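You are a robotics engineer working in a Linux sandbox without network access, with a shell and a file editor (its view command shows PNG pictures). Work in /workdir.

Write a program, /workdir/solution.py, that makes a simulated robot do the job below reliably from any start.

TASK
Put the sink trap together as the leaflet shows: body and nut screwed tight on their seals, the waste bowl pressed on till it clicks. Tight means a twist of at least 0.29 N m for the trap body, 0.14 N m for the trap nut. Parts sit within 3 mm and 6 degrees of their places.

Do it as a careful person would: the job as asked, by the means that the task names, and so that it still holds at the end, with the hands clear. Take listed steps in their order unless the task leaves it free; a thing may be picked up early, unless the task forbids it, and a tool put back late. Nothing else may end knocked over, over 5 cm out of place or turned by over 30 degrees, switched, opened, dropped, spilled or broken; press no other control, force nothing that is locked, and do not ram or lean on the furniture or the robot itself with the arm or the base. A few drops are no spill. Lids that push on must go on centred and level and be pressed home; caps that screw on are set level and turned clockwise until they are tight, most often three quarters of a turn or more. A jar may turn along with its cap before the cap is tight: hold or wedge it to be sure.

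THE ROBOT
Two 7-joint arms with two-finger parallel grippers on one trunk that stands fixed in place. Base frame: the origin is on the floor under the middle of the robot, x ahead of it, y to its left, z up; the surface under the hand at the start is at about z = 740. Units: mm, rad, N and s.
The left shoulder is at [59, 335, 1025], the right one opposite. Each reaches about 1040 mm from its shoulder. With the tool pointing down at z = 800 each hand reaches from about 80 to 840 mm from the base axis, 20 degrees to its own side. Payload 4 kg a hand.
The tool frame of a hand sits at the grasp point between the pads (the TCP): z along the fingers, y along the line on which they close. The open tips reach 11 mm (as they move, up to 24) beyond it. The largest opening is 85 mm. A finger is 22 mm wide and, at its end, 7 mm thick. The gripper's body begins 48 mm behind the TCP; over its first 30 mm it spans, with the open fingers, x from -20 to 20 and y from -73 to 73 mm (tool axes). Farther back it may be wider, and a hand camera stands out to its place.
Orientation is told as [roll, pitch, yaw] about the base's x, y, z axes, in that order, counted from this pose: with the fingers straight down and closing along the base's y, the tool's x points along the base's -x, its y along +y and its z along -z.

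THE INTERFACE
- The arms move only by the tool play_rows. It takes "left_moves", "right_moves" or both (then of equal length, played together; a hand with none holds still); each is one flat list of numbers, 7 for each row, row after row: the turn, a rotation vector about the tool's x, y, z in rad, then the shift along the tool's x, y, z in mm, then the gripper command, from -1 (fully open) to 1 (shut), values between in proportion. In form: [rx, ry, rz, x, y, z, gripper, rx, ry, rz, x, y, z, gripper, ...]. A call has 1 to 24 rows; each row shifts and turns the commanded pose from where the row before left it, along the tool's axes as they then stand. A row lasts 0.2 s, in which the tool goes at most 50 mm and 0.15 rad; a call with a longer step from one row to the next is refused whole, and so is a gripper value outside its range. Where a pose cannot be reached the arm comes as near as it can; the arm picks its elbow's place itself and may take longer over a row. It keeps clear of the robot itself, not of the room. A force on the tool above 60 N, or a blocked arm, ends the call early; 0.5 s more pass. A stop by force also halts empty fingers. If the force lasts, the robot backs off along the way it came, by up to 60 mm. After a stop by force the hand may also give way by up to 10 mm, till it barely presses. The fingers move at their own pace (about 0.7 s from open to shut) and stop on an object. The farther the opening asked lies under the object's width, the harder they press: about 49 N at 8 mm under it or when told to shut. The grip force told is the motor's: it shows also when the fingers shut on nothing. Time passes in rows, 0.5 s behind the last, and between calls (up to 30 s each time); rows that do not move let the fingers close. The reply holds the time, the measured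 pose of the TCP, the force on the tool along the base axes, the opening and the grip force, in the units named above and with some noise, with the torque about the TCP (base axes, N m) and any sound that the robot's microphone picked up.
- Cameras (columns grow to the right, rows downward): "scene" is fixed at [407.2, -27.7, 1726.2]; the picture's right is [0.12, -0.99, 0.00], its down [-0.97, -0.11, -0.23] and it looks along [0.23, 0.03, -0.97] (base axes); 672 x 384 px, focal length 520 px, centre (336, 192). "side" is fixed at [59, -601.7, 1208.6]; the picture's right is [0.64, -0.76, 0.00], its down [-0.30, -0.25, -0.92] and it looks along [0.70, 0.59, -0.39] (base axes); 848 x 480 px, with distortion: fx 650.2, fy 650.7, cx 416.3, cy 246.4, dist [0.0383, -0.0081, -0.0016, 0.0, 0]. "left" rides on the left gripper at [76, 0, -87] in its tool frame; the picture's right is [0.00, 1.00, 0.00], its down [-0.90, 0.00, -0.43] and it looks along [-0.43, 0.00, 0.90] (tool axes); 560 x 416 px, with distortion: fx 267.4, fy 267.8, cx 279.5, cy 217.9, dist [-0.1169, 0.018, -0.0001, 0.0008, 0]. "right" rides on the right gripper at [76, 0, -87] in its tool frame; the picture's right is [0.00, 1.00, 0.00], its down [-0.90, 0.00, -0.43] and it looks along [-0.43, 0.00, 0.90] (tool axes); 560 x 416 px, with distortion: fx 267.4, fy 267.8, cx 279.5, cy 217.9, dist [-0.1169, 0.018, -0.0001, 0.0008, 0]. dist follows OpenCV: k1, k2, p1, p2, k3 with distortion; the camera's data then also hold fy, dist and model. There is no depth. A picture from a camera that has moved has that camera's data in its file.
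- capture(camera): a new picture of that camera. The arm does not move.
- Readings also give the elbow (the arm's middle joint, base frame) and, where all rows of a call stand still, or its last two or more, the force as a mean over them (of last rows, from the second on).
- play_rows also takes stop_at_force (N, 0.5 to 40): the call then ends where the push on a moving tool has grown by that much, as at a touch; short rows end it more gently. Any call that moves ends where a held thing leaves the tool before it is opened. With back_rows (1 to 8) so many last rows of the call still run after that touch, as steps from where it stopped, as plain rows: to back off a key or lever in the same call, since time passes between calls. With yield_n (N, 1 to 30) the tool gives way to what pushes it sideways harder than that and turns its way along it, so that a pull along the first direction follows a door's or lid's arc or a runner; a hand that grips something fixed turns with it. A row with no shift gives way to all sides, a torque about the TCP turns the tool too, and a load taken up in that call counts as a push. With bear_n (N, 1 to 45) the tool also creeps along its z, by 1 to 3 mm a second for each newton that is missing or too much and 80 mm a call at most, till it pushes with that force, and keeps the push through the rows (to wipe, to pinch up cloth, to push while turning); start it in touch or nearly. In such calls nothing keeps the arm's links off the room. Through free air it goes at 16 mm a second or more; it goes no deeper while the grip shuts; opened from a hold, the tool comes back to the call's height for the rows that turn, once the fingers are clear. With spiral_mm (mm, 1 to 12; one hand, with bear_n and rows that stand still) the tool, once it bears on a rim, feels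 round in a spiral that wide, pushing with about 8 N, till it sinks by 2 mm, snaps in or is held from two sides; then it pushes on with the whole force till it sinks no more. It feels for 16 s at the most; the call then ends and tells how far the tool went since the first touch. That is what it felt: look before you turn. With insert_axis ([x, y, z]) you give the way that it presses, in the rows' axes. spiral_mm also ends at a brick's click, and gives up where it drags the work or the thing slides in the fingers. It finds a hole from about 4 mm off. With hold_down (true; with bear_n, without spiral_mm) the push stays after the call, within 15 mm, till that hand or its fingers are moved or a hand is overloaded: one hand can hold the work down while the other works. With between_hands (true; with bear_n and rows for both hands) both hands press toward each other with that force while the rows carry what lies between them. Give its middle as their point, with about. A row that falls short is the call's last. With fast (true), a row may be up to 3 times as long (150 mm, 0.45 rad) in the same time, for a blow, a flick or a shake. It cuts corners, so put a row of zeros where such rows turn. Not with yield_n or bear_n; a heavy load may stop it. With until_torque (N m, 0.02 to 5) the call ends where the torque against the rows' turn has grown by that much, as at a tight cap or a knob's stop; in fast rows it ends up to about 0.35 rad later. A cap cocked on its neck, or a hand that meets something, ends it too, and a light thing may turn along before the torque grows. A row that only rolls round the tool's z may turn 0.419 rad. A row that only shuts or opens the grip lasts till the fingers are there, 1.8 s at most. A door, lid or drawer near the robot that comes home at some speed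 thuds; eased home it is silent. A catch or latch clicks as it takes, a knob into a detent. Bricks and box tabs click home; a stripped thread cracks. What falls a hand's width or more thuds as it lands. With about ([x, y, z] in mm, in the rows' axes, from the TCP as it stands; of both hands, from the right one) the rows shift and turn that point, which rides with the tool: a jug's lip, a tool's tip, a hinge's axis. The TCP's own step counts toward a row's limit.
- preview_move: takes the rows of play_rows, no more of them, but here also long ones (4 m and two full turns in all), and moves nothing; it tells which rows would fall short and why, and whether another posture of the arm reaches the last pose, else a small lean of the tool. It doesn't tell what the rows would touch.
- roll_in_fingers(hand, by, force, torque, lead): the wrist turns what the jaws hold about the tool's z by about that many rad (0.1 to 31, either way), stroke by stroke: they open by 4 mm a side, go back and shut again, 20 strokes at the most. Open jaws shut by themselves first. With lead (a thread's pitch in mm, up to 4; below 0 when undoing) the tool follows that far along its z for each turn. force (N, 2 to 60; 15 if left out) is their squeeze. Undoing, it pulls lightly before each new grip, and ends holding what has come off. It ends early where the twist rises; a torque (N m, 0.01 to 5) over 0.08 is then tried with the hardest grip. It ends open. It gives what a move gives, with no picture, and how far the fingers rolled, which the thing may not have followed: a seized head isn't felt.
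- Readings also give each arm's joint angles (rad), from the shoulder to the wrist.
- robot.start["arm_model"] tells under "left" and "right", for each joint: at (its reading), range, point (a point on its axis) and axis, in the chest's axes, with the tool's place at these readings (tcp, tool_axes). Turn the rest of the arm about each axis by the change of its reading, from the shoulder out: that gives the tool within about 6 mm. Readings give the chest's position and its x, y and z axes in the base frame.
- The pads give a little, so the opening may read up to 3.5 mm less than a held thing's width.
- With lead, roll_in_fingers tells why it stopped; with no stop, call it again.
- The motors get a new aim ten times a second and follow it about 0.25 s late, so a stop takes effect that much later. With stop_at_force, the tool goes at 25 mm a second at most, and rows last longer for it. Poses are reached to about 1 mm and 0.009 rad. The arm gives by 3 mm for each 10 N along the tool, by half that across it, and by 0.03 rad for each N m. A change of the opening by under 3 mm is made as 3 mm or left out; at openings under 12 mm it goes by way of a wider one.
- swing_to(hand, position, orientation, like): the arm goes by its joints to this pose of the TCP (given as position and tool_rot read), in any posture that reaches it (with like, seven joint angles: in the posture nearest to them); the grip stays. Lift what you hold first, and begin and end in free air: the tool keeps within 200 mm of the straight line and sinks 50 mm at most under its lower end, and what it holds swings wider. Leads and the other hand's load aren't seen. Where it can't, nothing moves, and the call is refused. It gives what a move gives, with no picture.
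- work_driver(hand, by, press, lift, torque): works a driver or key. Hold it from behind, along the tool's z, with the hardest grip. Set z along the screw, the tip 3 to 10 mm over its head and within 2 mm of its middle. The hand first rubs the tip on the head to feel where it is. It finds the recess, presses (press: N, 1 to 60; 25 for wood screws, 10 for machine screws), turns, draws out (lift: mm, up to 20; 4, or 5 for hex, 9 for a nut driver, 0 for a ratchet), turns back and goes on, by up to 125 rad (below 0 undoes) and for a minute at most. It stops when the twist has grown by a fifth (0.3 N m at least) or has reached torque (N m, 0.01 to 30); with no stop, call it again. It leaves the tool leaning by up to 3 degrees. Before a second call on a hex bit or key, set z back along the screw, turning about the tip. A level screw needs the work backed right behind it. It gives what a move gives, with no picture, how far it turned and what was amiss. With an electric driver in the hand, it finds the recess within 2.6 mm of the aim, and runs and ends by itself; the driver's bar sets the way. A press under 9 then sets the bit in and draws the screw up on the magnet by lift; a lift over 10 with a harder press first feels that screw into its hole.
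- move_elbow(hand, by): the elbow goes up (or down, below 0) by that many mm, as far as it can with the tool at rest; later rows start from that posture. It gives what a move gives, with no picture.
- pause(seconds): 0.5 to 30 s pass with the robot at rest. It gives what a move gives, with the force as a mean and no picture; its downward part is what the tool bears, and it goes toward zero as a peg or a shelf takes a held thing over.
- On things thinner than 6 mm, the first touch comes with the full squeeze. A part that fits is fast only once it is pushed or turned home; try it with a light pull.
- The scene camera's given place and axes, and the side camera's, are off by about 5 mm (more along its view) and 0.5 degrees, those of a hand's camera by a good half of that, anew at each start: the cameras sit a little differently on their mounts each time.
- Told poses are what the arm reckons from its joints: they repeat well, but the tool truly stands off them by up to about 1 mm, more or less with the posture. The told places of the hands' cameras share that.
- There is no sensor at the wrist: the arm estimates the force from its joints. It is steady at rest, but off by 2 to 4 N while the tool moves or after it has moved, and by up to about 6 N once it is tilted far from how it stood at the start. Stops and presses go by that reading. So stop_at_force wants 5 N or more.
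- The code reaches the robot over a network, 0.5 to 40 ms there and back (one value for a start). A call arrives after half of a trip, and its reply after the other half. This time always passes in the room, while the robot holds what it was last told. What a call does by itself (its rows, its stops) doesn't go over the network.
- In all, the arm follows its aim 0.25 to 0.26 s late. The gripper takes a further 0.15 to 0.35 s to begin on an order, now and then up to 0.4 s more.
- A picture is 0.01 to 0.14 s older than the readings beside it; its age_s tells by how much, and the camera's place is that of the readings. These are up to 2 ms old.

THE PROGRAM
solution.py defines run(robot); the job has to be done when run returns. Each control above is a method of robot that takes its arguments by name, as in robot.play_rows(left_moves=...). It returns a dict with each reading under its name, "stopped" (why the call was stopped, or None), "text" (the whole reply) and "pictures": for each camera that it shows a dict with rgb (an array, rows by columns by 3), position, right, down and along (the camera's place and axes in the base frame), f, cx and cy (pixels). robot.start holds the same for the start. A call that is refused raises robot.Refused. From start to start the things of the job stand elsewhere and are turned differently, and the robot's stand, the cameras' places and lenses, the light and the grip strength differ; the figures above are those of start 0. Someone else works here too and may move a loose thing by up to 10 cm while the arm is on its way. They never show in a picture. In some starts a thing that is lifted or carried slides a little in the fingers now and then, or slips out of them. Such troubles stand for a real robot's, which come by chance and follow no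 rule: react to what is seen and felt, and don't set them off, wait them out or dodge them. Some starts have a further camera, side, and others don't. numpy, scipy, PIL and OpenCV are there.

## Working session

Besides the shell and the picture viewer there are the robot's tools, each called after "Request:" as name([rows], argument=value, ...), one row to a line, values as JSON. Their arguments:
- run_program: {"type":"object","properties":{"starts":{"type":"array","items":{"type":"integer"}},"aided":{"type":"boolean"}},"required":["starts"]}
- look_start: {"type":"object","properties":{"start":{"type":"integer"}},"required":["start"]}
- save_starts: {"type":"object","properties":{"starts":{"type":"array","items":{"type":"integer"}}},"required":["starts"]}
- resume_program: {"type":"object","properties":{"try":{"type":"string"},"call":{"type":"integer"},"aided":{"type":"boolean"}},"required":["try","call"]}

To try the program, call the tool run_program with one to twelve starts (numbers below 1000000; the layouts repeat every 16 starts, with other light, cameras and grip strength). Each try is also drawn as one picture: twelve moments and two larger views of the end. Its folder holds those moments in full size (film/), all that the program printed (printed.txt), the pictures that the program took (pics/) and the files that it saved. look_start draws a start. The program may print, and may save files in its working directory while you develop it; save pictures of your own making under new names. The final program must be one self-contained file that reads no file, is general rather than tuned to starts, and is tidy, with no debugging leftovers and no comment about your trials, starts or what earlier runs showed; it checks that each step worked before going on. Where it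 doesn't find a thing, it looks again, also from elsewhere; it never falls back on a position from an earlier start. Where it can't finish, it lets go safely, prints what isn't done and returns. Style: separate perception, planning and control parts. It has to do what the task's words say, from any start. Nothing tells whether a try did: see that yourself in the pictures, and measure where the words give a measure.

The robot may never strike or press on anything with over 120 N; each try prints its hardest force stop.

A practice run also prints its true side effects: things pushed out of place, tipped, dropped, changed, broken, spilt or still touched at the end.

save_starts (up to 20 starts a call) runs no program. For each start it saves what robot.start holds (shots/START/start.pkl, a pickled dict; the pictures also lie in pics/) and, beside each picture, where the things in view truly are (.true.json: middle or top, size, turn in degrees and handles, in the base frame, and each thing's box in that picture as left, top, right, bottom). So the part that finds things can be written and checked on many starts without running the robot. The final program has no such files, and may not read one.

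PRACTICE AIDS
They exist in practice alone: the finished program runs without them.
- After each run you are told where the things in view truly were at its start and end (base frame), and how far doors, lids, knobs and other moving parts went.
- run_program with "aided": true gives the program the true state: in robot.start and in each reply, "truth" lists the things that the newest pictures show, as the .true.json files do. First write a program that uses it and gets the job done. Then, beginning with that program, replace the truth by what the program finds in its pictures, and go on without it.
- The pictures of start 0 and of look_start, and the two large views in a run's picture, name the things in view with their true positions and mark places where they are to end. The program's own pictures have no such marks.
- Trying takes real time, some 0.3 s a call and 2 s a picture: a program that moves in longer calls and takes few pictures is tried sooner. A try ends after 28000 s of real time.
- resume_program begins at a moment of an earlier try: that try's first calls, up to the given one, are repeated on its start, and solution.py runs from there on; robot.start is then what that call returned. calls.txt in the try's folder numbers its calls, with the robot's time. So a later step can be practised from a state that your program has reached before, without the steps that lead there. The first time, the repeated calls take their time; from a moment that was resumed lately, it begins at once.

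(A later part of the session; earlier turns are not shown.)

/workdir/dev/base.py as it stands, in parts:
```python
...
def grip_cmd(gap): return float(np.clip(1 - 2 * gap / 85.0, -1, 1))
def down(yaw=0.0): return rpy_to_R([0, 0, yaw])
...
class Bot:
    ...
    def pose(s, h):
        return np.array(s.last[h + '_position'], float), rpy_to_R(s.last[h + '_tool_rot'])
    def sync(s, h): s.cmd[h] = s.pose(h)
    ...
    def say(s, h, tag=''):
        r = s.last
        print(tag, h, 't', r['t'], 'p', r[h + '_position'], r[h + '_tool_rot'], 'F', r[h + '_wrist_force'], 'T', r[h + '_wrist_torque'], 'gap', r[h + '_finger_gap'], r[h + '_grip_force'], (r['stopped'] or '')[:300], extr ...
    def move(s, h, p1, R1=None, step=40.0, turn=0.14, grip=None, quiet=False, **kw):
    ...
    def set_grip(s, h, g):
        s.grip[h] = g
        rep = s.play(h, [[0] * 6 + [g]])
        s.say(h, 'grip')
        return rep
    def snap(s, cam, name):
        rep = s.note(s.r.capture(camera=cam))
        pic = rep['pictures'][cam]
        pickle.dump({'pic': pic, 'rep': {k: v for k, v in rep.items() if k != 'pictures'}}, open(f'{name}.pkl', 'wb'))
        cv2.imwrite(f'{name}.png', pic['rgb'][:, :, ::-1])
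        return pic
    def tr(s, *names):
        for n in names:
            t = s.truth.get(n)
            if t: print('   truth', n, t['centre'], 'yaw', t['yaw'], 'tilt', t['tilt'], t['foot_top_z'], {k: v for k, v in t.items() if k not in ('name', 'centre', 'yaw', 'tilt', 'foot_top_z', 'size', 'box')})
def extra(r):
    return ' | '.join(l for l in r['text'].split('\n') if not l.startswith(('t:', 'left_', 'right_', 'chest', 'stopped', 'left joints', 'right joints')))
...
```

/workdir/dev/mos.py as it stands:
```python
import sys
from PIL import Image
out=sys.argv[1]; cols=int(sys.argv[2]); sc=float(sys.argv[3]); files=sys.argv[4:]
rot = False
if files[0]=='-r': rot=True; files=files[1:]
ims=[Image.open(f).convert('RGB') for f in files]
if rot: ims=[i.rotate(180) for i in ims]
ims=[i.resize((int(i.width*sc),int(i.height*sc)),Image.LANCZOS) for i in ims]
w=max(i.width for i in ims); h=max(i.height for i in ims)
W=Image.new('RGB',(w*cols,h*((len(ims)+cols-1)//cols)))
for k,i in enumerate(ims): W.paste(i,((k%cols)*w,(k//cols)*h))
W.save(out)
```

View /workdir/view/a.png

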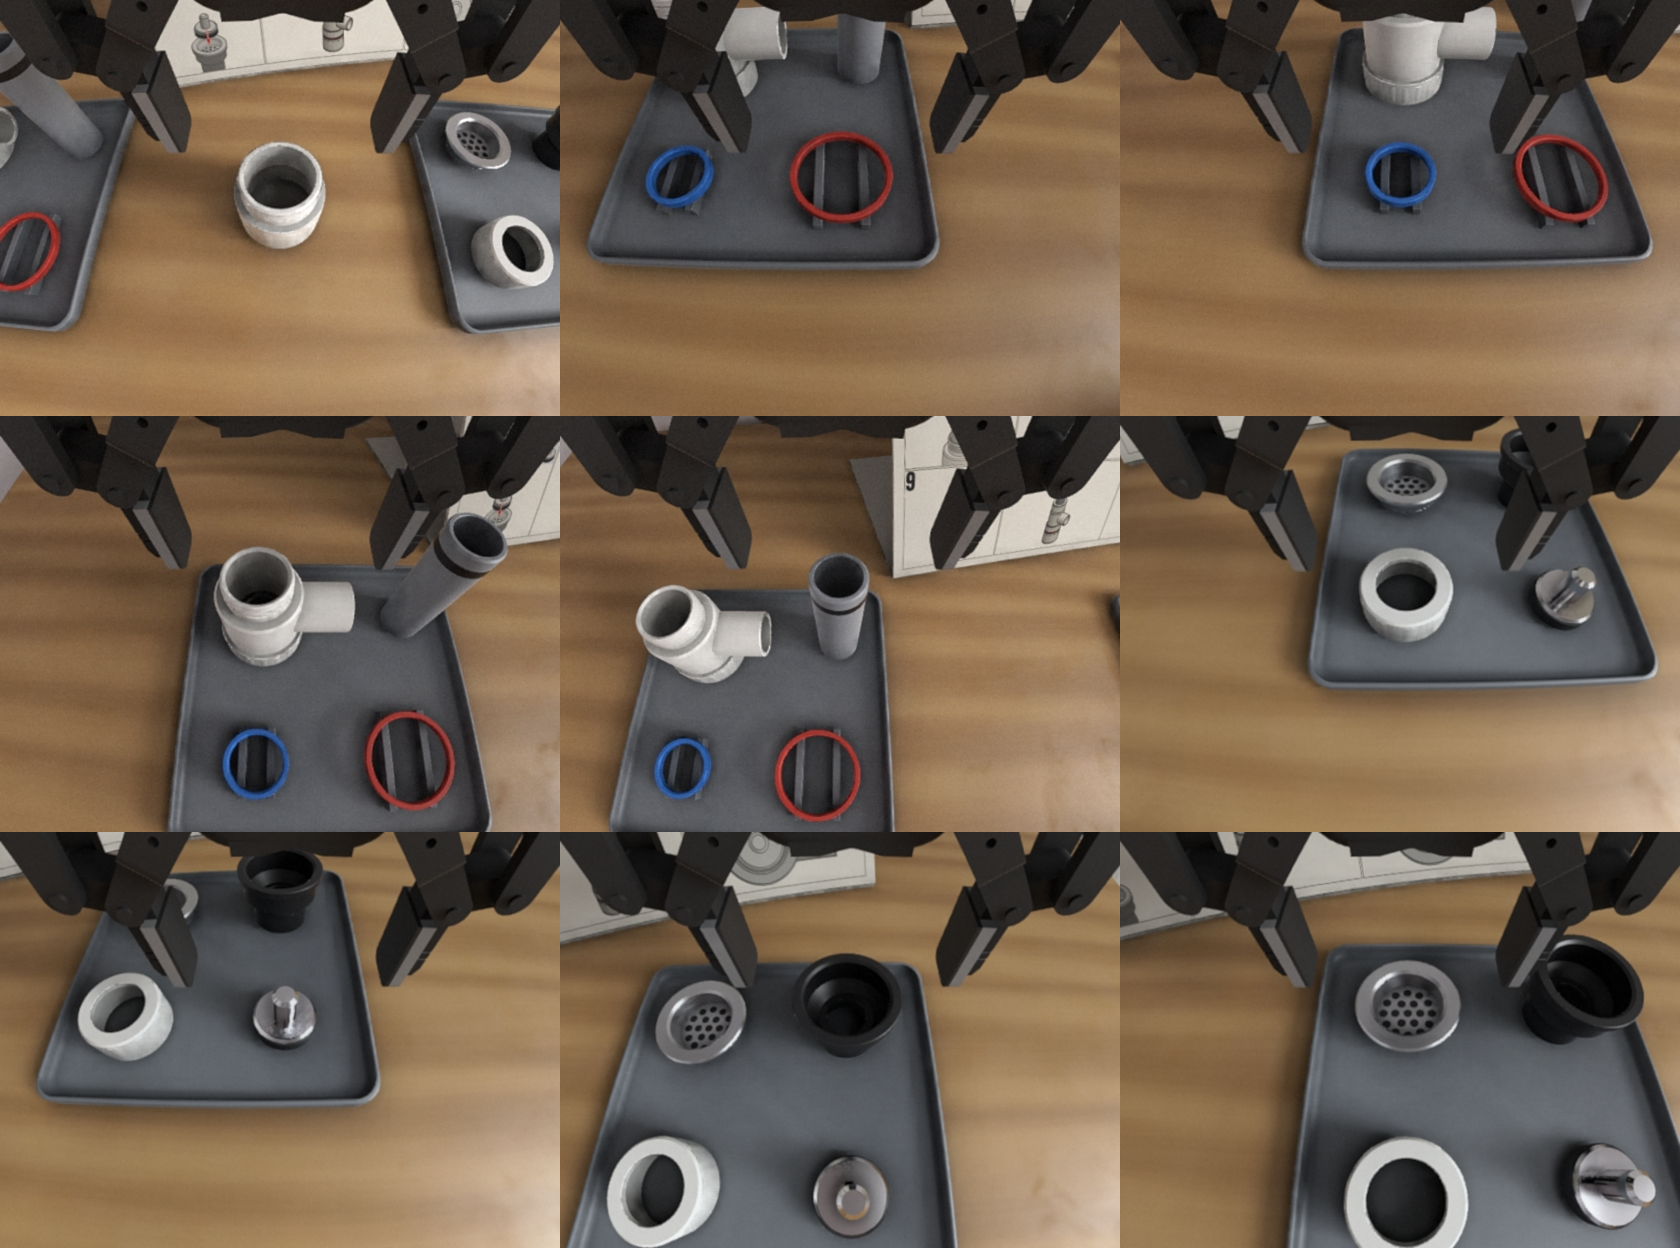

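```bash
cd /workdir; cat dev/e6.py; echo ------; cat dev/e7.py; echo -----; cut -c1-250 runs/011_start3/printed.txt | tail -40; cat runs/011_start3/calls.txt | tail -30
```

```text
def run(robot):
    b = Bot(robot)
    h = 'left'
    b.move('right', [450, -300, 950], down(0))
    b.move(h, [625, 40, 860], down(0)); b.fine(h, [625, 40, 800])
    b.set_grip(h, grip_cmd(44))
    b.move(h, [625, 40, 815]); b.move(h, [480, 0, 815], step=25); b.fine(h, [480, 0, 803]); b.move(h, [480, 0, 799], step=2, stop_at_force=5)
    b.set_grip(h, grip_cmd(68)); b.move(h, [480, 0, 860]); b.snap(h, 'c0'); b.tr('trap cup')
    b.move(h, [587, 227, 860]); b.fine(h, [587, 227, 766])
    b.set_grip(h, grip_cmd(56.7))
    b.move(h, [587, 227, 840], step=15); b.move(h, [480.5, 0, 840], step=25); b.fine(h, [480.5, 0, 813]); b.snap(h, 'c1'); b.tr('cup seal', 'trap cup')
    for k in range(12):
        b.play(h, [[0, 0, 0, 0, 0, 1.5, b.grip[h]]] + still(b, h, 2)); b.say(h); b.snap(h, f'd{k}'); b.tr('cup seal')
    b.set_grip(h, grip_cmd(66)); b.move(h, [480.5, 0, 825]); b.set_grip(h, grip_cmd(51.5)); b.fine(h, [480.5, 0, 818])
    rep = b.play(h, still(b, h, 16), bear_n=20); b.say(h, 'bear'); b.snap(h, 'c3'); b.tr('cup seal', 'trap cup')
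    lift(b, h, 60, grip_cmd(66)); b.snap(h, 'c4'); b.tr('cup seal', 'trap cup')
    b.move(h, [600, 250, 890], down(0)); b.move(h, [679, 321.5, 880]); b.fine(h, [679, 321.5, 825]); b.set_grip(h, 1); b.snap(h, 'c5'); b.tr('trap body')
    b.move(h, [679, 321.5, 900], step=25); b.move(h, [600, 321.5, 900], step=25); b.move(h, [480, 0, 900], down(0), step=25)
    for y in (1.5, 3, 4.5): b.move(h, [480, 0, 900], down(y), step=25)
    b.fine(h, [480.5, 0, 880]); b.snap(h, 'c6'); b.tr('trap body', 'trap cup')
------
def run(robot):
    b = Bot(robot)
    h = 'left'
    for name, d, w in (('cup seal', 58, 4.0), ('pipe seal', 40, 3.8)):
        for k, mode in enumerate(('out1', 'out2', 'out.5', 'out1', 'wall', 'wall')):
            b.move(h, list(b.truth[name]['centre'][:2]) + [830], down(0), quiet=True); b.snap(h, 'x')
            c = np.array(b.truth[name]['centre'][:2])
            yaw = np.radians(b.truth['trap body']['yaw'] + 90)
            if mode == 'wall':
                c = c + (d - w) / 2 * np.array([np.sin(yaw), -np.cos(yaw)]); z = 777.0; g0 = 16; g = 0
            else:
                z = 766 if d == 58 else 769; g0 = d + 9; g = d - 0.3 - float(mode[3:])
            b.move(h, [c[0], c[1], z + 15], down(yaw), grip=grip_cmd(g0), quiet=True)
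            b.move(h, [c[0], c[1], z], step=8, quiet=True)
            b.grip[h] = grip_cmd(g); r1 = b.play(h, still(b, h, 1))
            log = []
            for j, dp in enumerate(((0, 0, 8), (0, 0, 60), (-120, -100, 60), (0, 0, 20))):
                rep = b.move(h, np.array([c[0], c[1], z]) + dp, step=4 if j == 0 else 20, quiet=True)
                b.snap(h, f'{name[0]}{k}{j}')
                t = b.truth[name]
                log.append((round(rep['left_position'][2] - t['centre'][2]), t['tilt'], rep['left_finger_gap'], rep['stopped']))
            print(name, mode, r1['left_position'][2], r1['left_finger_gap'], r1['left_grip_force'], log)
            b.move(h, [c[0], c[1], z + 0.5 + min(8, max(0, log[-1][0] - (z - 755)))], step=8, quiet=True)
            b.grip[h] = grip_cmd(g0); b.play(h, still(b, h, 1))
            b.move(h, [c[0], c[1], 830], quiet=True)
-----
   truth cup seal [480.0, 1.0, 790.0] yaw -90.0 tilt 8 [782.0, 797.0] {}
 left t 32.4 p [480.9, 0.0, 806.9] [0.0, -0.002, 0.0] F [-0.2, 0.7, 0.9] T [-0.07, -0.04, 0.07] gap 56.8 0.8  
   truth cup seal [480.0, 1.0, 790.0] yaw -90.0 tilt 9 [782.0, 797.0] {}
 left t 33.6 p [481.0, -0.1, 805.3] [0.0, -0.002, 0.0] F [-0.5, 0.1, 1.5] T [-0.02, -0.13, 0.07] gap 56.8 0.3  
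   truth cup seal [480.0, 1.0, 790.0] yaw -90.0 tilt 12 [780.0, 799.0] {}
 left t 34.7 p [480.3, 0.2, 802.6] [0.0, 0.0, 0.0] F [0.6, 0.1, 0.3] T [-0.02, 0.04, 0.03] gap 56.8 0.1  
   truth cup seal [480.0, 1.0, 787.0] yaw -90.0 tilt 16 [776.0, 798.0] {}
 left t 35.9 p [480.7, 0.2, 801.9] [0.0, 0.0, 0.0] F [-0.1, -0.4, 0.3] T [0.06, 0.02, 0.05] gap 56.8 0.0  
   truth cup seal [480.0, 1.0, 787.0] yaw -90.0 tilt 16 [776.0, 798.0] {}
 left t 37.0 p [480.6, -0.0, 800.4] [0.0, -0.002, 0.0] F [0.9, -0.3, 0.9] T [0.03, 0.11, 0.05] gap 56.8 0.5  
   truth cup seal [480.0, 1.0, 787.0] yaw -90.0 tilt 17 [776.0, 799.0] {}
 left t 38.2 p [480.8, -0.1, 799.6] [0.002, -0.002, 0.0] F [0.7, -0.6, 2.6] T [0.11, 0.09, 0.08] gap 56.8 1.0  
   truth cup seal [480.0, 1.0, 787.0] yaw -90.0 tilt 18 [775.0, 800.0] {}
 left t 39.4 p [480.8, -0.2, 799.3] [0.004, -0.001, 0.002] F [0.1, 0.5, 5.5] T [0.16, 0.11, 0.07] gap 57.1 1.0  
   truth cup seal [480.0, 1.0, 787.0] yaw -90.0 tilt 18 [775.0, 799.0] {}
 left t 40.5 p [481.0, -0.3, 799.1] [0.005, -0.001, 0.002] F [-0.5, 1.2, 7.4] T [0.23, 0.11, 0.09] gap 57.1 2.5  
   truth cup seal [480.0, 1.0, 787.0] yaw -90.0 tilt 18 [775.0, 799.0] {}
grip left t 42.5 p [480.6, -0.4, 799.5] [0.007, -0.002, 0.002] F [0.1, 1.0, -1.0] T [-0.18, 0.0, 0.09] gap 65.6 0.0  
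left move [480.5   0.  825. ] err [-0.3  0.7  0.6] [-0.002 -0.     0.002] F [-0.8, 0.2, -2.0]  
grip left t 44.4 p [480.2, 0.6, 825.8] [-0.002, 0.0, 0.002] F [-0.9, -0.1, -2.0] T [-0.15, -0.12, 0.04] gap 51.7 0.0  
left move [480.5   0.  818. ] err [-0.1  0.4  0.2] [-0.002 -0.     0.002] F [0.2, -0.5, 0.6]  
bear left t 50.1 p [482.3, -2.0, 801.0] [0.014, -0.007, 0.005] F [-1.9, 2.5, 24.6] T [0.58, 0.04, 0.0] gap 50.7 10.9  
   truth cup seal [482.0, 0.0, 789.0] yaw -89.0 tilt 23 [775.0, 803.0] {}
   truth trap cup [482.0, -2.0, 767.0] yaw 70.0 tilt 1 [740.0, 795.0] {}
   truth cup seal [481.0, -1.0, 787.0] yaw -88.0 tilt 17 [774.0, 799.0] {}
   truth trap cup [481.0, -1.0, 767.0] yaw 71.0 tilt 0 [740.0, 794.0] {}
left move [600. 250. 890.] err [ 1.2 -1.   0.3] [ 0.005  0.004 -0.005] F [0.3, -0.7, -0.8]  
left move [679.  321.5 880. ] err [ 1.  -2.4  0.3] [ 0.002  0.007 -0.007] F [-1.8, -0.4, -1.1]  
left move [679.  321.5 825. ] err [-0.2 -0.2 -0.7] [ 0.002 -0.004  0.004] F [-0.8, -1.2, -1.6]  
grip left t 59.0 p [678.7, 321.7, 824.8] [-0.003, -0.001, 0.002] F [-0.9, -0.6, 0.1] T [-0.06, -0.12, 0.06] gap 38.8 45.7  
   truth trap body [679.0, 308.0, 781.0] yaw -90.0 tilt 0 [744.0, 818.0] {}
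left move [679.  321.5 900. ] err [-0.4 -0.4  0.3] [-0.003 -0.001  0.002] F [-0.8, 0.7, -2.0]  
left move [600.  321.5 900. ] err [ 0.1 -2.  -1. ] [-0.003 -0.001  0.002] F [-1.2, 0.1, -1.4]  
left move [480.   0. 900.] err [-0.6 -0.6  0.6] [-0.003 -0.003  0.002] F [-0.5, -0.6, -1.7]  
left move [480.   0. 900.] err [-0.4 -0.2  0.6] [-0.003 -0.007 -0.002] F [-0.8, 0.6, -0.7]  
left move [480.   0. 900.] err [-0.3 -0.5  0.1] [-0.004 -0.    -0.   ] F [0.0, -0.6, -1.2]  
left move [480.   0. 900.] err [ 0.2 -0.6 -0.1] [-0.004 -0.003 -0.001] F [0.4, -0.1, -1.2]  
left move [480.5   0.  880. ] err [ 0.  -1.  -0.1] [-0.003 -0.001 -0.002] F [-1.2, 0.1, -1.5]  
   truth trap body [467.0, 2.0, 836.0] yaw 168.0 tilt 0 [799.0, 873.0] {}
   truth trap cup [481.0, -1.0, 767.0] yaw 71.0 tilt 0 [740.0, 794.0] {}
41 38.2 s play_rows
42 38.2 s capture
43 39.4 s play_rows
44 39.4 s capture
45 40.5 s play_rows
46 40.5 s capture
47 42.5 s play_rows
48 43.2 s play_rows
49 44.4 s play_rows
50 45.1 s play_rows
51 45.8 s play_rows
52 50.1 s play_rows
53 50.1 s capture
54 51.5 s play_rows
55 51.5 s capture
56 54.2 s play_rows
57 55.3 s play_rows
58 57.0 s play_rows
59 57.7 s play_rows
60 59.0 s play_rows
61 59.0 s capture
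62 60.2 s play_rows
63 62.2 s play_rows
64 66.3 s play_rows
65 69.0 s play_rows
66 71.8 s play_rows
67 74.5 s play_rows
68 75.2 s play_rows
69 75.9 s play_rows
70 75.9 s capture
```

```bash
cd /workdir; ls runs/011_start3 runs/005_start3 runs/002_start3 runs/003_start3 view; cat runs/005_start3/solution.py | sed -n '/^def run/,$p'; cut -c1-250 runs/005_start3/printed.txt
```

```text
runs/002_start3:
pics

runs/003_start3:
calls.txt
film
film.png
leaf0.pkl
leaf0.png
leaf1.pkl
leaf1.png
leaf10.pkl
leaf10.png
leaf11.pkl
leaf11.png
leaf2.pkl
leaf2.png
leaf3.pkl
leaf3.png
leaf4.pkl
leaf4.png
leaf5.pkl
leaf5.png
leaf6.pkl
leaf6.png
leaf7.pkl
leaf7.png
leaf8.pkl
leaf8.png
leaf9.pkl
leaf9.png
pics
printed.txt
solution.py

runs/005_start3:
calls.txt
film
film.png
pics
printed.txt
s0.pkl
s0.png
s1.pkl
s1.png
s10.pkl
s10.png
s2.pkl
s2.png
s3.pkl
s3.png
s4.pkl
s4.png
s5.pkl
s5.png
s6.pkl
s6.png
s7.pkl
s7.png
s8.pkl
s8.png
s9.pkl
s9.png
side1.pkl
side1.png
solution.py

runs/011_start3:
c0.pkl
c0.png
c1.pkl
c1.png
c3.pkl
c3.png
c4.pkl
c4.png
c5.pkl
c5.png
c6.pkl
c6.png
calls.txt
d0.pkl
d0.png
d1.pkl
d1.png
d10.pkl
d10.png
d11.pkl
d11.png
d2.pkl
d2.png
d3.pkl
d3.png
d4.pkl
d4.png
d5.pkl
d5.png
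d6.pkl
d6.png
d7.pkl
d7.png
d8.pkl
d8.png
d9.pkl
d9.png
film
film.png
pics
printed.txt
solution.py

view:
a.png
b.png
c.png
scenes0.png
scenes1.png
def run(robot):
    b = Bot(robot)
    Rd = rpy_to_R([0, 0, 0])
    h = 'left'
    b.move('right', [480, -250, 950], Rd)
    b.move(h, [587, 227, 850], Rd, grip=grip_cmd(72))
    # small-move behaviour
    for i in range(4):
        rep = b.play(h, [[0] * 6 + [b.grip[h]]]); print('zero', rep['t'], rep['left_position'], rep['left_tool_rot'], rep['left_finger_gap'])
    for i in range(6):
        rep = b.play(h, [[0, 0, 0, 0.3, 0, 0] + [b.grip[h]]]); print('x+.3', rep['t'], rep['left_position'], rep['left_tool_rot'])
    for i in range(5):
        b.move(h, [587, 227, 850], Rd)
    b.move(h, [587, 227, 768], Rd, step=20)
    b.move(h, [587, 227, 768], Rd, step=20)
    b.snap(h, 's0')
    for k, g in enumerate((63, 60, 57, 54, 51)):
        b.set_grip(h, grip_cmd(g)); b.snap(h, f's{k+1}'); print(b.truth['cup seal'])
    b.set_grip(h, grip_cmd(64)); b.snap(h, 's6')
    b.set_grip(h, grip_cmd(56.5))
    b.move(h, [587, 227, 840], Rd, step=20); b.snap(h, 's7'); print(b.truth['cup seal'])
    b.move(h, [625, 40, 840], Rd, step=20)
    b.move(h, [625, 40, 815], Rd, step=20)
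    b.move(h, [625, 40, 815], Rd, step=20); b.snap(h, 's8'); print(b.truth['cup seal'])
    rep = b.move(h, [625, 40, 796], Rd, step=2, stop_at_force=5); b.snap(h, 's9'); print(rep['text'], b.truth['cup seal'], b.truth['trap cup'])
    b.set_grip(h, grip_cmd(70))
    b.move(h, [625, 40, 840], Rd, step=20); b.snap(h, 's10'); print(b.truth['cup seal'])
    b.snap('side', 'side1')
right move [ 480. -250.  950.] err [-1.1 -0.2 -0.2] [ 0.006 -0.002  0.002] F [0.4, 1.7, 0.4] None
left move [587. 227. 850.] err [-0.1 -0.3 -0.6] [0.    0.002 0.   ] F [0.0, 0.8, -0.7] None
zero 3.6 [586.8, 227.2, 849.9] [0.0, 0.0, 0.0] 72.4
zero 4.3 [586.8, 227.2, 850.0] [0.0, 0.0, 0.0] 72.4
zero 5.0 [586.8, 227.2, 849.9] [0.0, 0.0, 0.0] 72.4
zero 5.7 [586.8, 227.2, 849.9] [0.0, 0.0, 0.0] 72.4
x+.3 6.4 [586.8, 227.2, 849.9] [0.0, 0.0, 0.0]
x+.3 7.2 [586.8, 227.2, 849.9] [0.0, 0.0, 0.0]
x+.3 7.9 [585.9, 227.6, 850.3] [0.0, 0.0, 0.0]
x+.3 8.6 [585.8, 227.5, 850.2] [0.0, 0.0, 0.0]
x+.3 9.3 [585.8, 227.5, 850.2] [0.0, 0.0, 0.0]
x+.3 10.1 [585.2, 227.2, 850.1] [0.0, -0.002, 0.0]
left move [587. 227. 850.] err [-0.3 -0.1  0. ] [0. 0. 0.] F [-0.7, 0.5, -0.2] None
left move [587. 227. 850.] err [-0.3 -0.1 -0.1] [0. 0. 0.] F [-0.7, 0.4, -0.3] None
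left move [587. 227. 850.] err [-0.2 -0.1  0.1] [0. 0. 0.] F [-0.6, 0.5, -0.3] None
left move [587. 227. 850.] err [ 0.9  0.7 -0.1] [0.    0.    0.002] F [-0.4, 0.1, -0.3] None
left move [587. 227. 850.] err [-0.4  0.1 -0.2] [0. 0. 0.] F [0.0, 0.1, -0.8] None
left move [587. 227. 768.] err [ 0.2 -0.9  0. ] [0. 0. 0.] F [-1.2, -0.6, -0.3] None
left move [587. 227. 768.] err [ 0.4  0.6 -0.2] [0. 0. 0.] F [-0.6, 0.0, 0.0] None
left grip -0.48235294117647065 gap 63.2 force 0.0 [587.4, 227.6, 767.8] [-0.6, 0.0, 0.0] None
{'name': 'cup seal', 'centre': [587.0, 227.0, 754.0], 'size': [58.0, 58.0, 5.0], 'yaw': -90.0, 'tilt': 0, 'foot_top_z': [752.0, 757.0]}
left grip -0.41176470588235303 gap 60.5 force 0.0 [587.4, 227.6, 767.8] [-0.5, 0.0, -0.1] None
{'name': 'cup seal', 'centre': [587.0, 227.0, 754.0], 'size': [58.0, 58.0, 5.0], 'yaw': -90.0, 'tilt': 0, 'foot_top_z': [752.0, 757.0]}
left grip -0.3411764705882352 gap 57.5 force 0.3 [587.4, 227.6, 767.7] [-0.5, 0.0, 0.0] None
{'name': 'cup seal', 'centre': [587.0, 228.0, 755.0], 'size': [58.0, 58.0, 5.0], 'yaw': -90.0, 'tilt': 0, 'foot_top_z': [752.0, 757.0]}
left grip -0.2705882352941176 gap 52.7 force 0.0 [587.4, 227.6, 767.9] [-1.2, -0.2, -0.3] None
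{'name': 'cup seal', 'centre': [587.0, 228.0, 754.0], 'size': [58.0, 58.0, 5.0], 'yaw': -90.0, 'tilt': 0, 'foot_top_z': [752.0, 757.0]}
left grip -0.19999999999999996 gap 50.0 force 0.6 [586.9, 227.7, 767.9] [-0.6, 0.7, -0.1] None
{'name': 'cup seal', 'centre': [587.0, 228.0, 754.0], 'size': [58.0, 58.0, 5.0], 'yaw': -90.0, 'tilt': 0, 'foot_top_z': [752.0, 757.0]}
left grip -0.5058823529411764 gap 63.6 force 0.1 [586.9, 227.7, 767.9] [-0.5, 0.5, -0.3] None
left grip -0.3294117647058823 gap 56.8 force 0.2 [586.9, 227.7, 767.9] [-0.6, 0.5, -0.2] None
left move [587. 227. 840.] err [-0.1 -0.3  0.5] [ 0.    -0.002  0.002] F [-0.7, 0.2, -2.4] None
{'name': 'cup seal', 'centre': [586.0, 227.0, 827.0], 'size': [58.0, 58.0, 5.0], 'yaw': -90.0, 'tilt': 0, 'foot_top_z': [825.0, 830.0]}
left move [625.  40. 840.] err [-0.3 -0.8 -1. ] [ 0.002  0.002 -0.007] F [0.0, 0.5, -0.9] None
left move [625.  40. 815.] err [-0.3  0.2 -0.7] [-0.     0.002  0.002] F [-0.1, -0.1, 0.4] None
left move [625.  40. 815.] err [-0.5  0.3  1.1] [0.    0.    0.002] F [-0.3, -0.2, -0.8] None
{'name': 'cup seal', 'centre': [624.0, 40.0, 802.0], 'size': [58.0, 58.0, 5.0], 'yaw': -90.0, 'tilt': 0, 'foot_top_z': [799.0, 805.0]}
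left move [625.  40. 796.] err [ 0.2 -0.1  3.4] [-0.002 -0.003  0.002] F [-0.2, 0.6, 2.7] stopped in row 11 (left hand): the force on the tool changed by as much as was asked; the commanded pose now lies on the row's line, as far along as the tool go
t: 32.6
left_position: [625.2, 39.9, 799.4]
left_tool_rot: [-0.002, -0.003, 0.002]
left_wrist_force: [-0.2, 0.6, 2.7]
left_wrist_torque: [-0.09, -0.02, 0.05]
left_finger_gap: 57.5
left_grip_force: 30.5
left_joint angles: [0.22, 1.094, -0.642, 1.025, 0.611, 1.19, 2.337]
left_elbow: [424.1, 255.0, 1221.1]
right_position: [479.5, -250.0, 950.1]
right_tool_rot: [0.002, 0.0, 0.002]
right_wrist_force: [0.5, 1.1, 0.4]
right_wrist_torque: [-0.11, 0.33, 0.31]
right_finger_gap: 85.3
right_grip_force: 0.0
right_joint angles: [-0.319, 0.48, -0.733, 1.698, 0.353, 1.1, 2.623]
right_elbow: [238.9, -396.0, 1399.9]
left joints allow a turn about the tool's z of: [0.873, -6.109]
chest position: [0.1, -0.2, 1025.0]
chest axes: [[1.0, 0.0, 0.0], [0.0, 1.0, 0.0], [0.0, 0.0, 1.0]]
stopped in row 11 (left hand): the force on the tool changed by as much as was asked; the commanded pose now lies on the row's line, as far along as the tool got {'name': 'cup seal', 'centre': [625.0, 40.0, 792.0], 'size': [58.0, 58.0, 5.0], 'yaw': -
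left grip -0.6470588235294117 gap 70.4 force 0.0 [625.2, 39.9, 799.3] [-0.1, 0.3, 1.0] None
left move [625.  40. 840.] err [-0.1  0.3  0.3] [ 0.     0.002 -0.007] F [-0.2, -0.3, -3.2] None
{'name': 'cup seal', 'centre': [625.0, 40.0, 792.0], 'size': [58.0, 58.0, 5.0], 'yaw': -90.0, 'tilt': 1, 'foot_top_z': [789.0, 795.0]}
```

```bash
cd /workdir; python dev/mos.py view/a.png 3 1 -r runs/003_start3/leaf{0,1,2,3,4,5,6,7,8}.png
```

```text
(no output)
```

View /workdir/view/a.png

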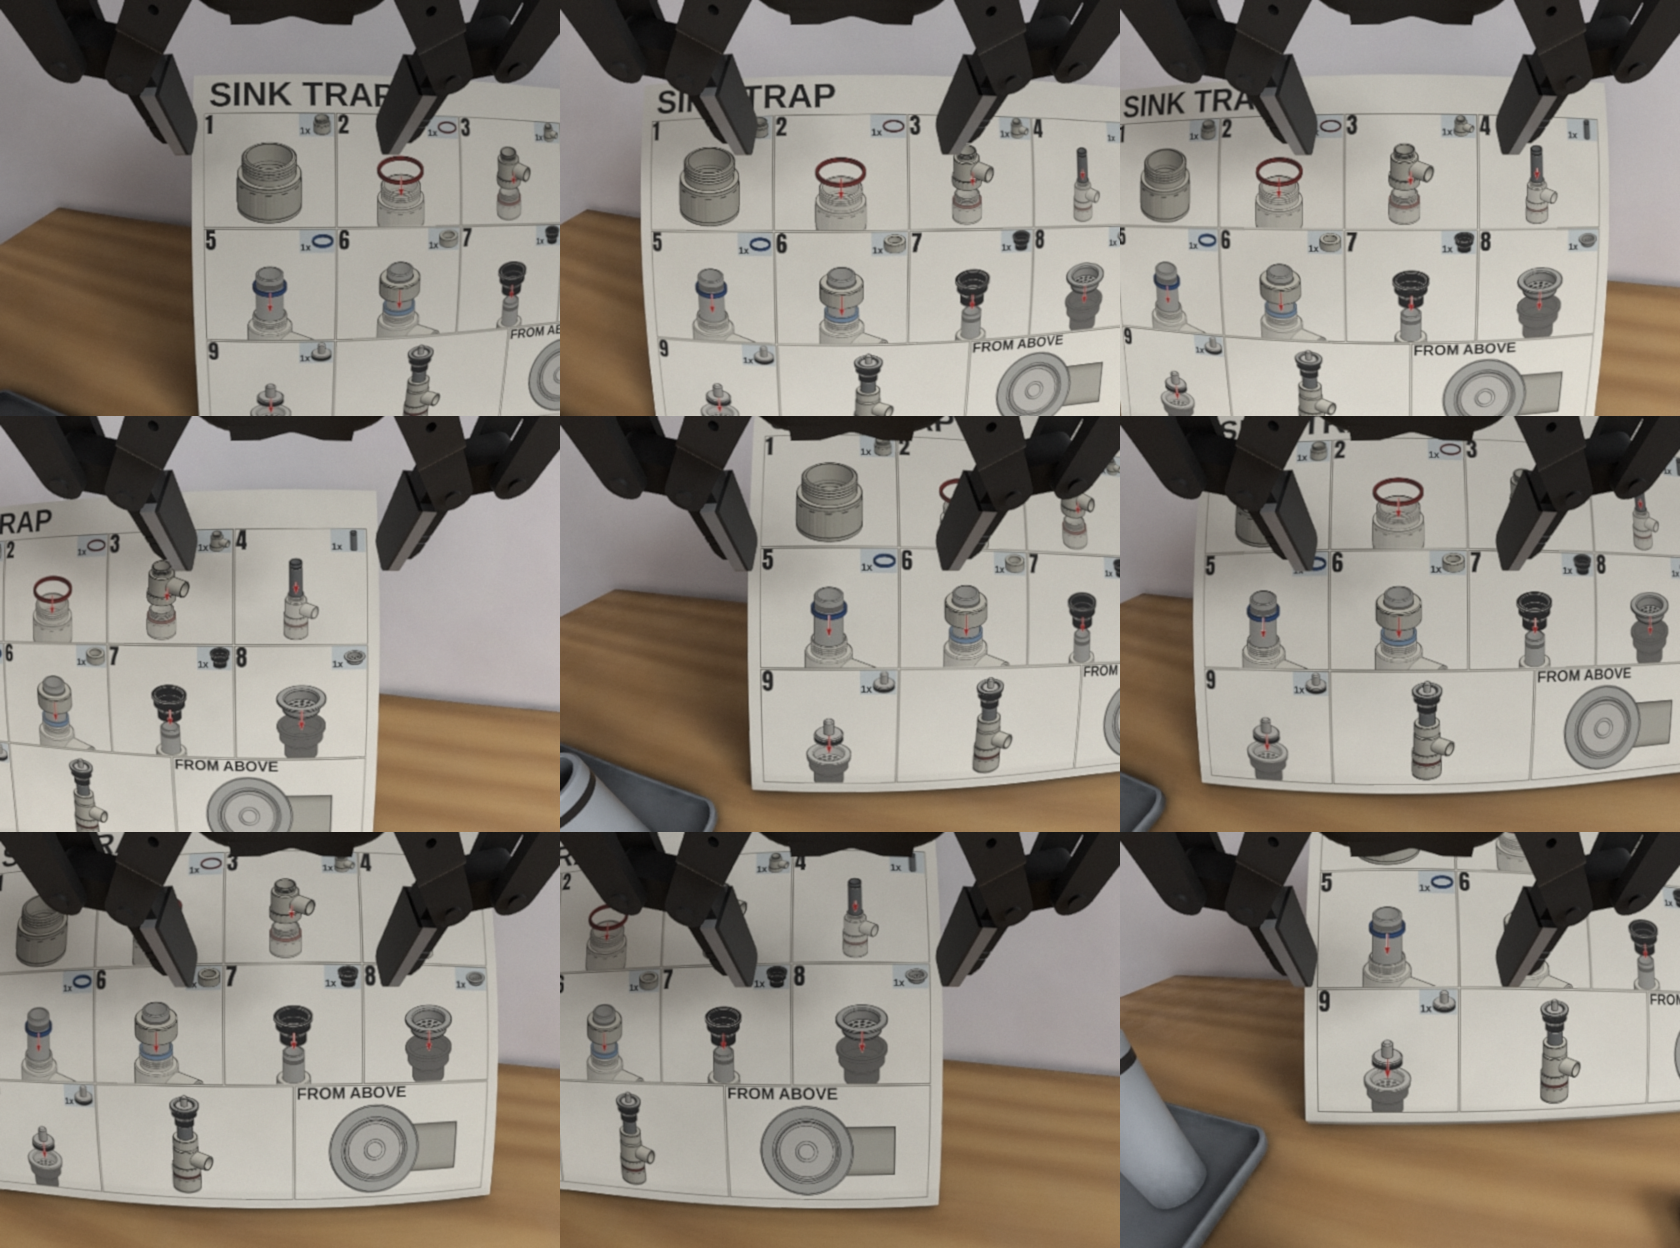

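```bash
cd /workdir; cat >> dev/base.py <<'EOF'
def go(b, h, p1, R1=None, tol=None, step=40.0, grip=None, turn=0.14):
    p1 = np.array(p1, float)
    if R1 is None: R1 = b.cmd[h][1]
    for k in range(8):
        rep = b.move(h, p1 + ([0, 0, 0.9 * (k % 2)]), R1, step=step, turn=turn, grip=grip, quiet=True)
        if rep['stopped']: print('   go stopped', rep['stopped'][:150]); return rep
        if 'out of reach' in rep['text']: print('   go', extra(rep)); b.sync(h); return rep
        p, R = b.pose(h); pc, Rc = b.cmd[h]
        w = 0.4 if np.linalg.norm(p - pc) < 2 else 0.9
        b.cmd[h] = (pc + w * (p - pc), Rot.from_rotvec(w * Rot.from_matrix(R @ Rc.T).as_rotvec()).as_matrix() @ Rc)
        if tol is None or np.linalg.norm((p - p1)[:2]) < tol: break
    return rep
def grip_ring(b, h, d):
    ask = d - 1.0
    for k in range(6):
        b.set_grip(h, grip_cmd(ask)); g = b.last[h + '_finger_gap']
        if d - 0.95 <= g <= d - 0.25: return g
        b.set_grip(h, grip_cmd(d + 5))
def cen(b, n): return np.array(b.truth[n]['centre'], float)
def body_axis(b):
    t = b.truth['trap body']; a = np.radians(t['yaw'])
    return cen(b, 'trap body')[:2] - 13.5 * np.array([np.cos(a), np.sin(a)])
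EOF
cat > dev/e9.py <<'EOF'
def run(robot):
    b = Bot(robot)
    h = 'left'
    go(b, 'right', [450, -300, 950], down(0))
    c = cen(b, 'trap cup')
    go(b, h, [c[0], c[1], 860], down(0)); go(b, h, [c[0], c[1], 785], tol=0.8); b.set_grip(h, 1)
    go(b, h, [c[0], c[1], 810]); go(b, h, [420, 0, 810], step=25); go(b, h, [420, 0, 788], tol=0.4); go(b, h, [420, 0, 784.5]); b.set_grip(h, grip_cmd(70))
    w = b.pose(h)[0][:2]
    go(b, h, [420, 0, 850]); b.snap(h, 'a0'); b.tr('trap cup'); print('w', w)
    c = cen(b, 'cup seal')
    go(b, h, [c[0], c[1], 850]); go(b, h, [c[0], c[1], 775]); go(b, h, [c[0], c[1], 766], tol=0.6); p = b.pose(h)[0]; print('grasp at', p)
    grip_ring(b, h, 58)
    go(b, h, [c[0], c[1], 830], step=15); go(b, h, [w[0], w[1], 830], step=25); go(b, h, [w[0] + p[0] - c[0], w[1], 812], tol=0.4); b.snap(h, 'a1'); b.tr('cup seal', 'trap cup'); b.say(h)
    rep = b.move(h, [w[0] + p[0] - c[0], w[1], 796], step=2, stop_at_force=5); b.say(h); b.snap(h, 'a2'); b.tr('cup seal', 'trap cup')
    b.set_grip(h, grip_cmd(66)); go(b, h, [w[0], w[1], 825]); b.snap(h, 'a3'); b.tr('cup seal', 'trap cup')
EOF
cat dev/base.py dev/e9.py > solution.py
```

```text
(no output)
```

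Request:
run_program(starts=[3], aided=true)

```text
start 3: the program ran to its end; ended at 35 s after 33 calls; force stops 0; side effects: none; picture: runs/014_start3/film.png
truly, at the start (base frame, mm): trap cup middle [625.0, 40.0, 767.0], turned 70.0 degrees; cup seal middle [587.0, 227.0, 754.0], turned -90.0 degrees; dip pipe middle [687.0, 213.0, 794.0], turned -90.0 degrees; pipe seal middle [587.0, 323.0, 755.0], turned -90.0 degrees; waste strainer middle [683.0, -129.0, 752.0], turned -90.0 degrees; waste stopper middle [587.0, -223.0, 760.0], turned -90.0 degrees; trap body middle [679.0, 308.0, 781.0], turned -90.0 degrees; trap nut middle [587.0, -127.0, 755.0], turned -90.0 degrees; waste bowl middle [683.0, -221.0, 765.0], turned -90.0 degrees; parts tray middle [635.0, -175.0, 746.0], turned -90.0 degrees; parts tray middle [635.0, 275.0, 746.0], turned -90.0 degrees; leaflet middle [889.0, -25.0, 873.0], turned -78.0 degrees
truly, at the end (base frame, mm): trap cup middle [579.0, 32.0, 767.0], turned 100.0 degrees; cup seal middle [419.0, -1.0, 743.0], turned -90.0 degrees; dip pipe middle [687.0, 213.0, 794.0], turned -90.0 degrees; pipe seal middle [587.0, 323.0, 755.0], turned -90.0 degrees; waste strainer middle [683.0, -129.0, 752.0], turned -90.0 degrees; waste stopper middle [587.0, -223.0, 760.0], turned -90.0 degrees; trap body middle [679.0, 308.0, 781.0], turned -90.0 degrees; trap nut middle [587.0, -127.0, 755.0], turned -90.0 degrees; waste bowl middle [683.0, -221.0, 765.0], turned -90.0 degrees; parts tray middle [635.0, -175.0, 746.0], turned -90.0 degrees; parts tray middle [635.0, 275.0, 746.0], turned -90.0 degrees; drying peg middle [355.0, -261.0, 550.0], turned -90.0 degrees; parts tray middle [460.0, -285.0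, 512.0], turned -90.0 degrees; measuring cap middle [368.0, -351.0, 515.0], turned -90.0 degrees
grip left t 8.4 p [624.9, 39.9, 786.3] [0.0, 0.0, 0.0] F [-0.2, -0.6, -1.7] T [0.1, 0.03, 0.06] gap 58.1 45.6  
   go stopped stopped in row 5 (left hand): the held thing left the tool; the commanded pose is now the measured one
grip left t 14.3 p [419.7, -0.1, 784.6] [0.003, -0.002, 0.0] F [-0.2, -0.4, 0.7] T [0.06, -0.03, 0.02] gap 70.0 0.0  
   truth trap cup [579.0, 32.0, 767.0] yaw 100.0 tilt 0 [740.0, 794.0] {}
w [419.7  -0.1]
grasp at [586.8 226.5 766. ]
grip left t 20.8 p [586.8, 226.9, 766.2] [0.004, -0.002, 0.0] F [-1.2, 0.3, -0.6] T [-0.11, -0.11, 0.01] gap 57.1 0.6  
   truth cup seal [419.0, -1.0, 743.0] yaw -90.0 tilt 0 [740.0, 745.0] {}
   truth trap cup [579.0, 32.0, 767.0] yaw 100.0 tilt 0 [740.0, 794.0] {}
 left t 31.2 p [419.3, -0.2, 812.9] [0.004, -0.002, 0.0] F [-0.7, -0.3, -0.4] T [0.11, -0.17, -0.02] gap 57.1 0.0  
left move [419.5  -0.1 796. ] err [0.4 0.  0. ] [ 0.001  0.    -0.   ] F [-0.1, 0.4, -0.1]  
 left t 33.5 p [419.9, -0.1, 796.0] [0.005, -0.002, 0.0] F [-0.1, 0.4, -0.1] T [-0.11, 0.0, -0.06] gap 57.1 0.1  
   truth cup seal [419.0, -1.0, 743.0] yaw -90.0 tilt 0 [740.0, 745.0] {}
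   truth trap cup [579.0, 32.0, 767.0] yaw 100.0 tilt 0 [740.0, 794.0] {}
grip left t 34.5 p [419.8, -0.1, 796.0] [0.004, -0.002, 0.0] F [-0.1, 0.4, -0.3] T [-0.11, 0.02, -0.06] gap 66.0 0.1  
   truth cup seal [419.0, -1.0, 743.0] yaw -90.0 tilt 0 [740.0, 745.0] {}
   truth trap cup [579.0, 32.0, 767.0] yaw 100.0 tilt 0 [740.0, 794.0] {}
```

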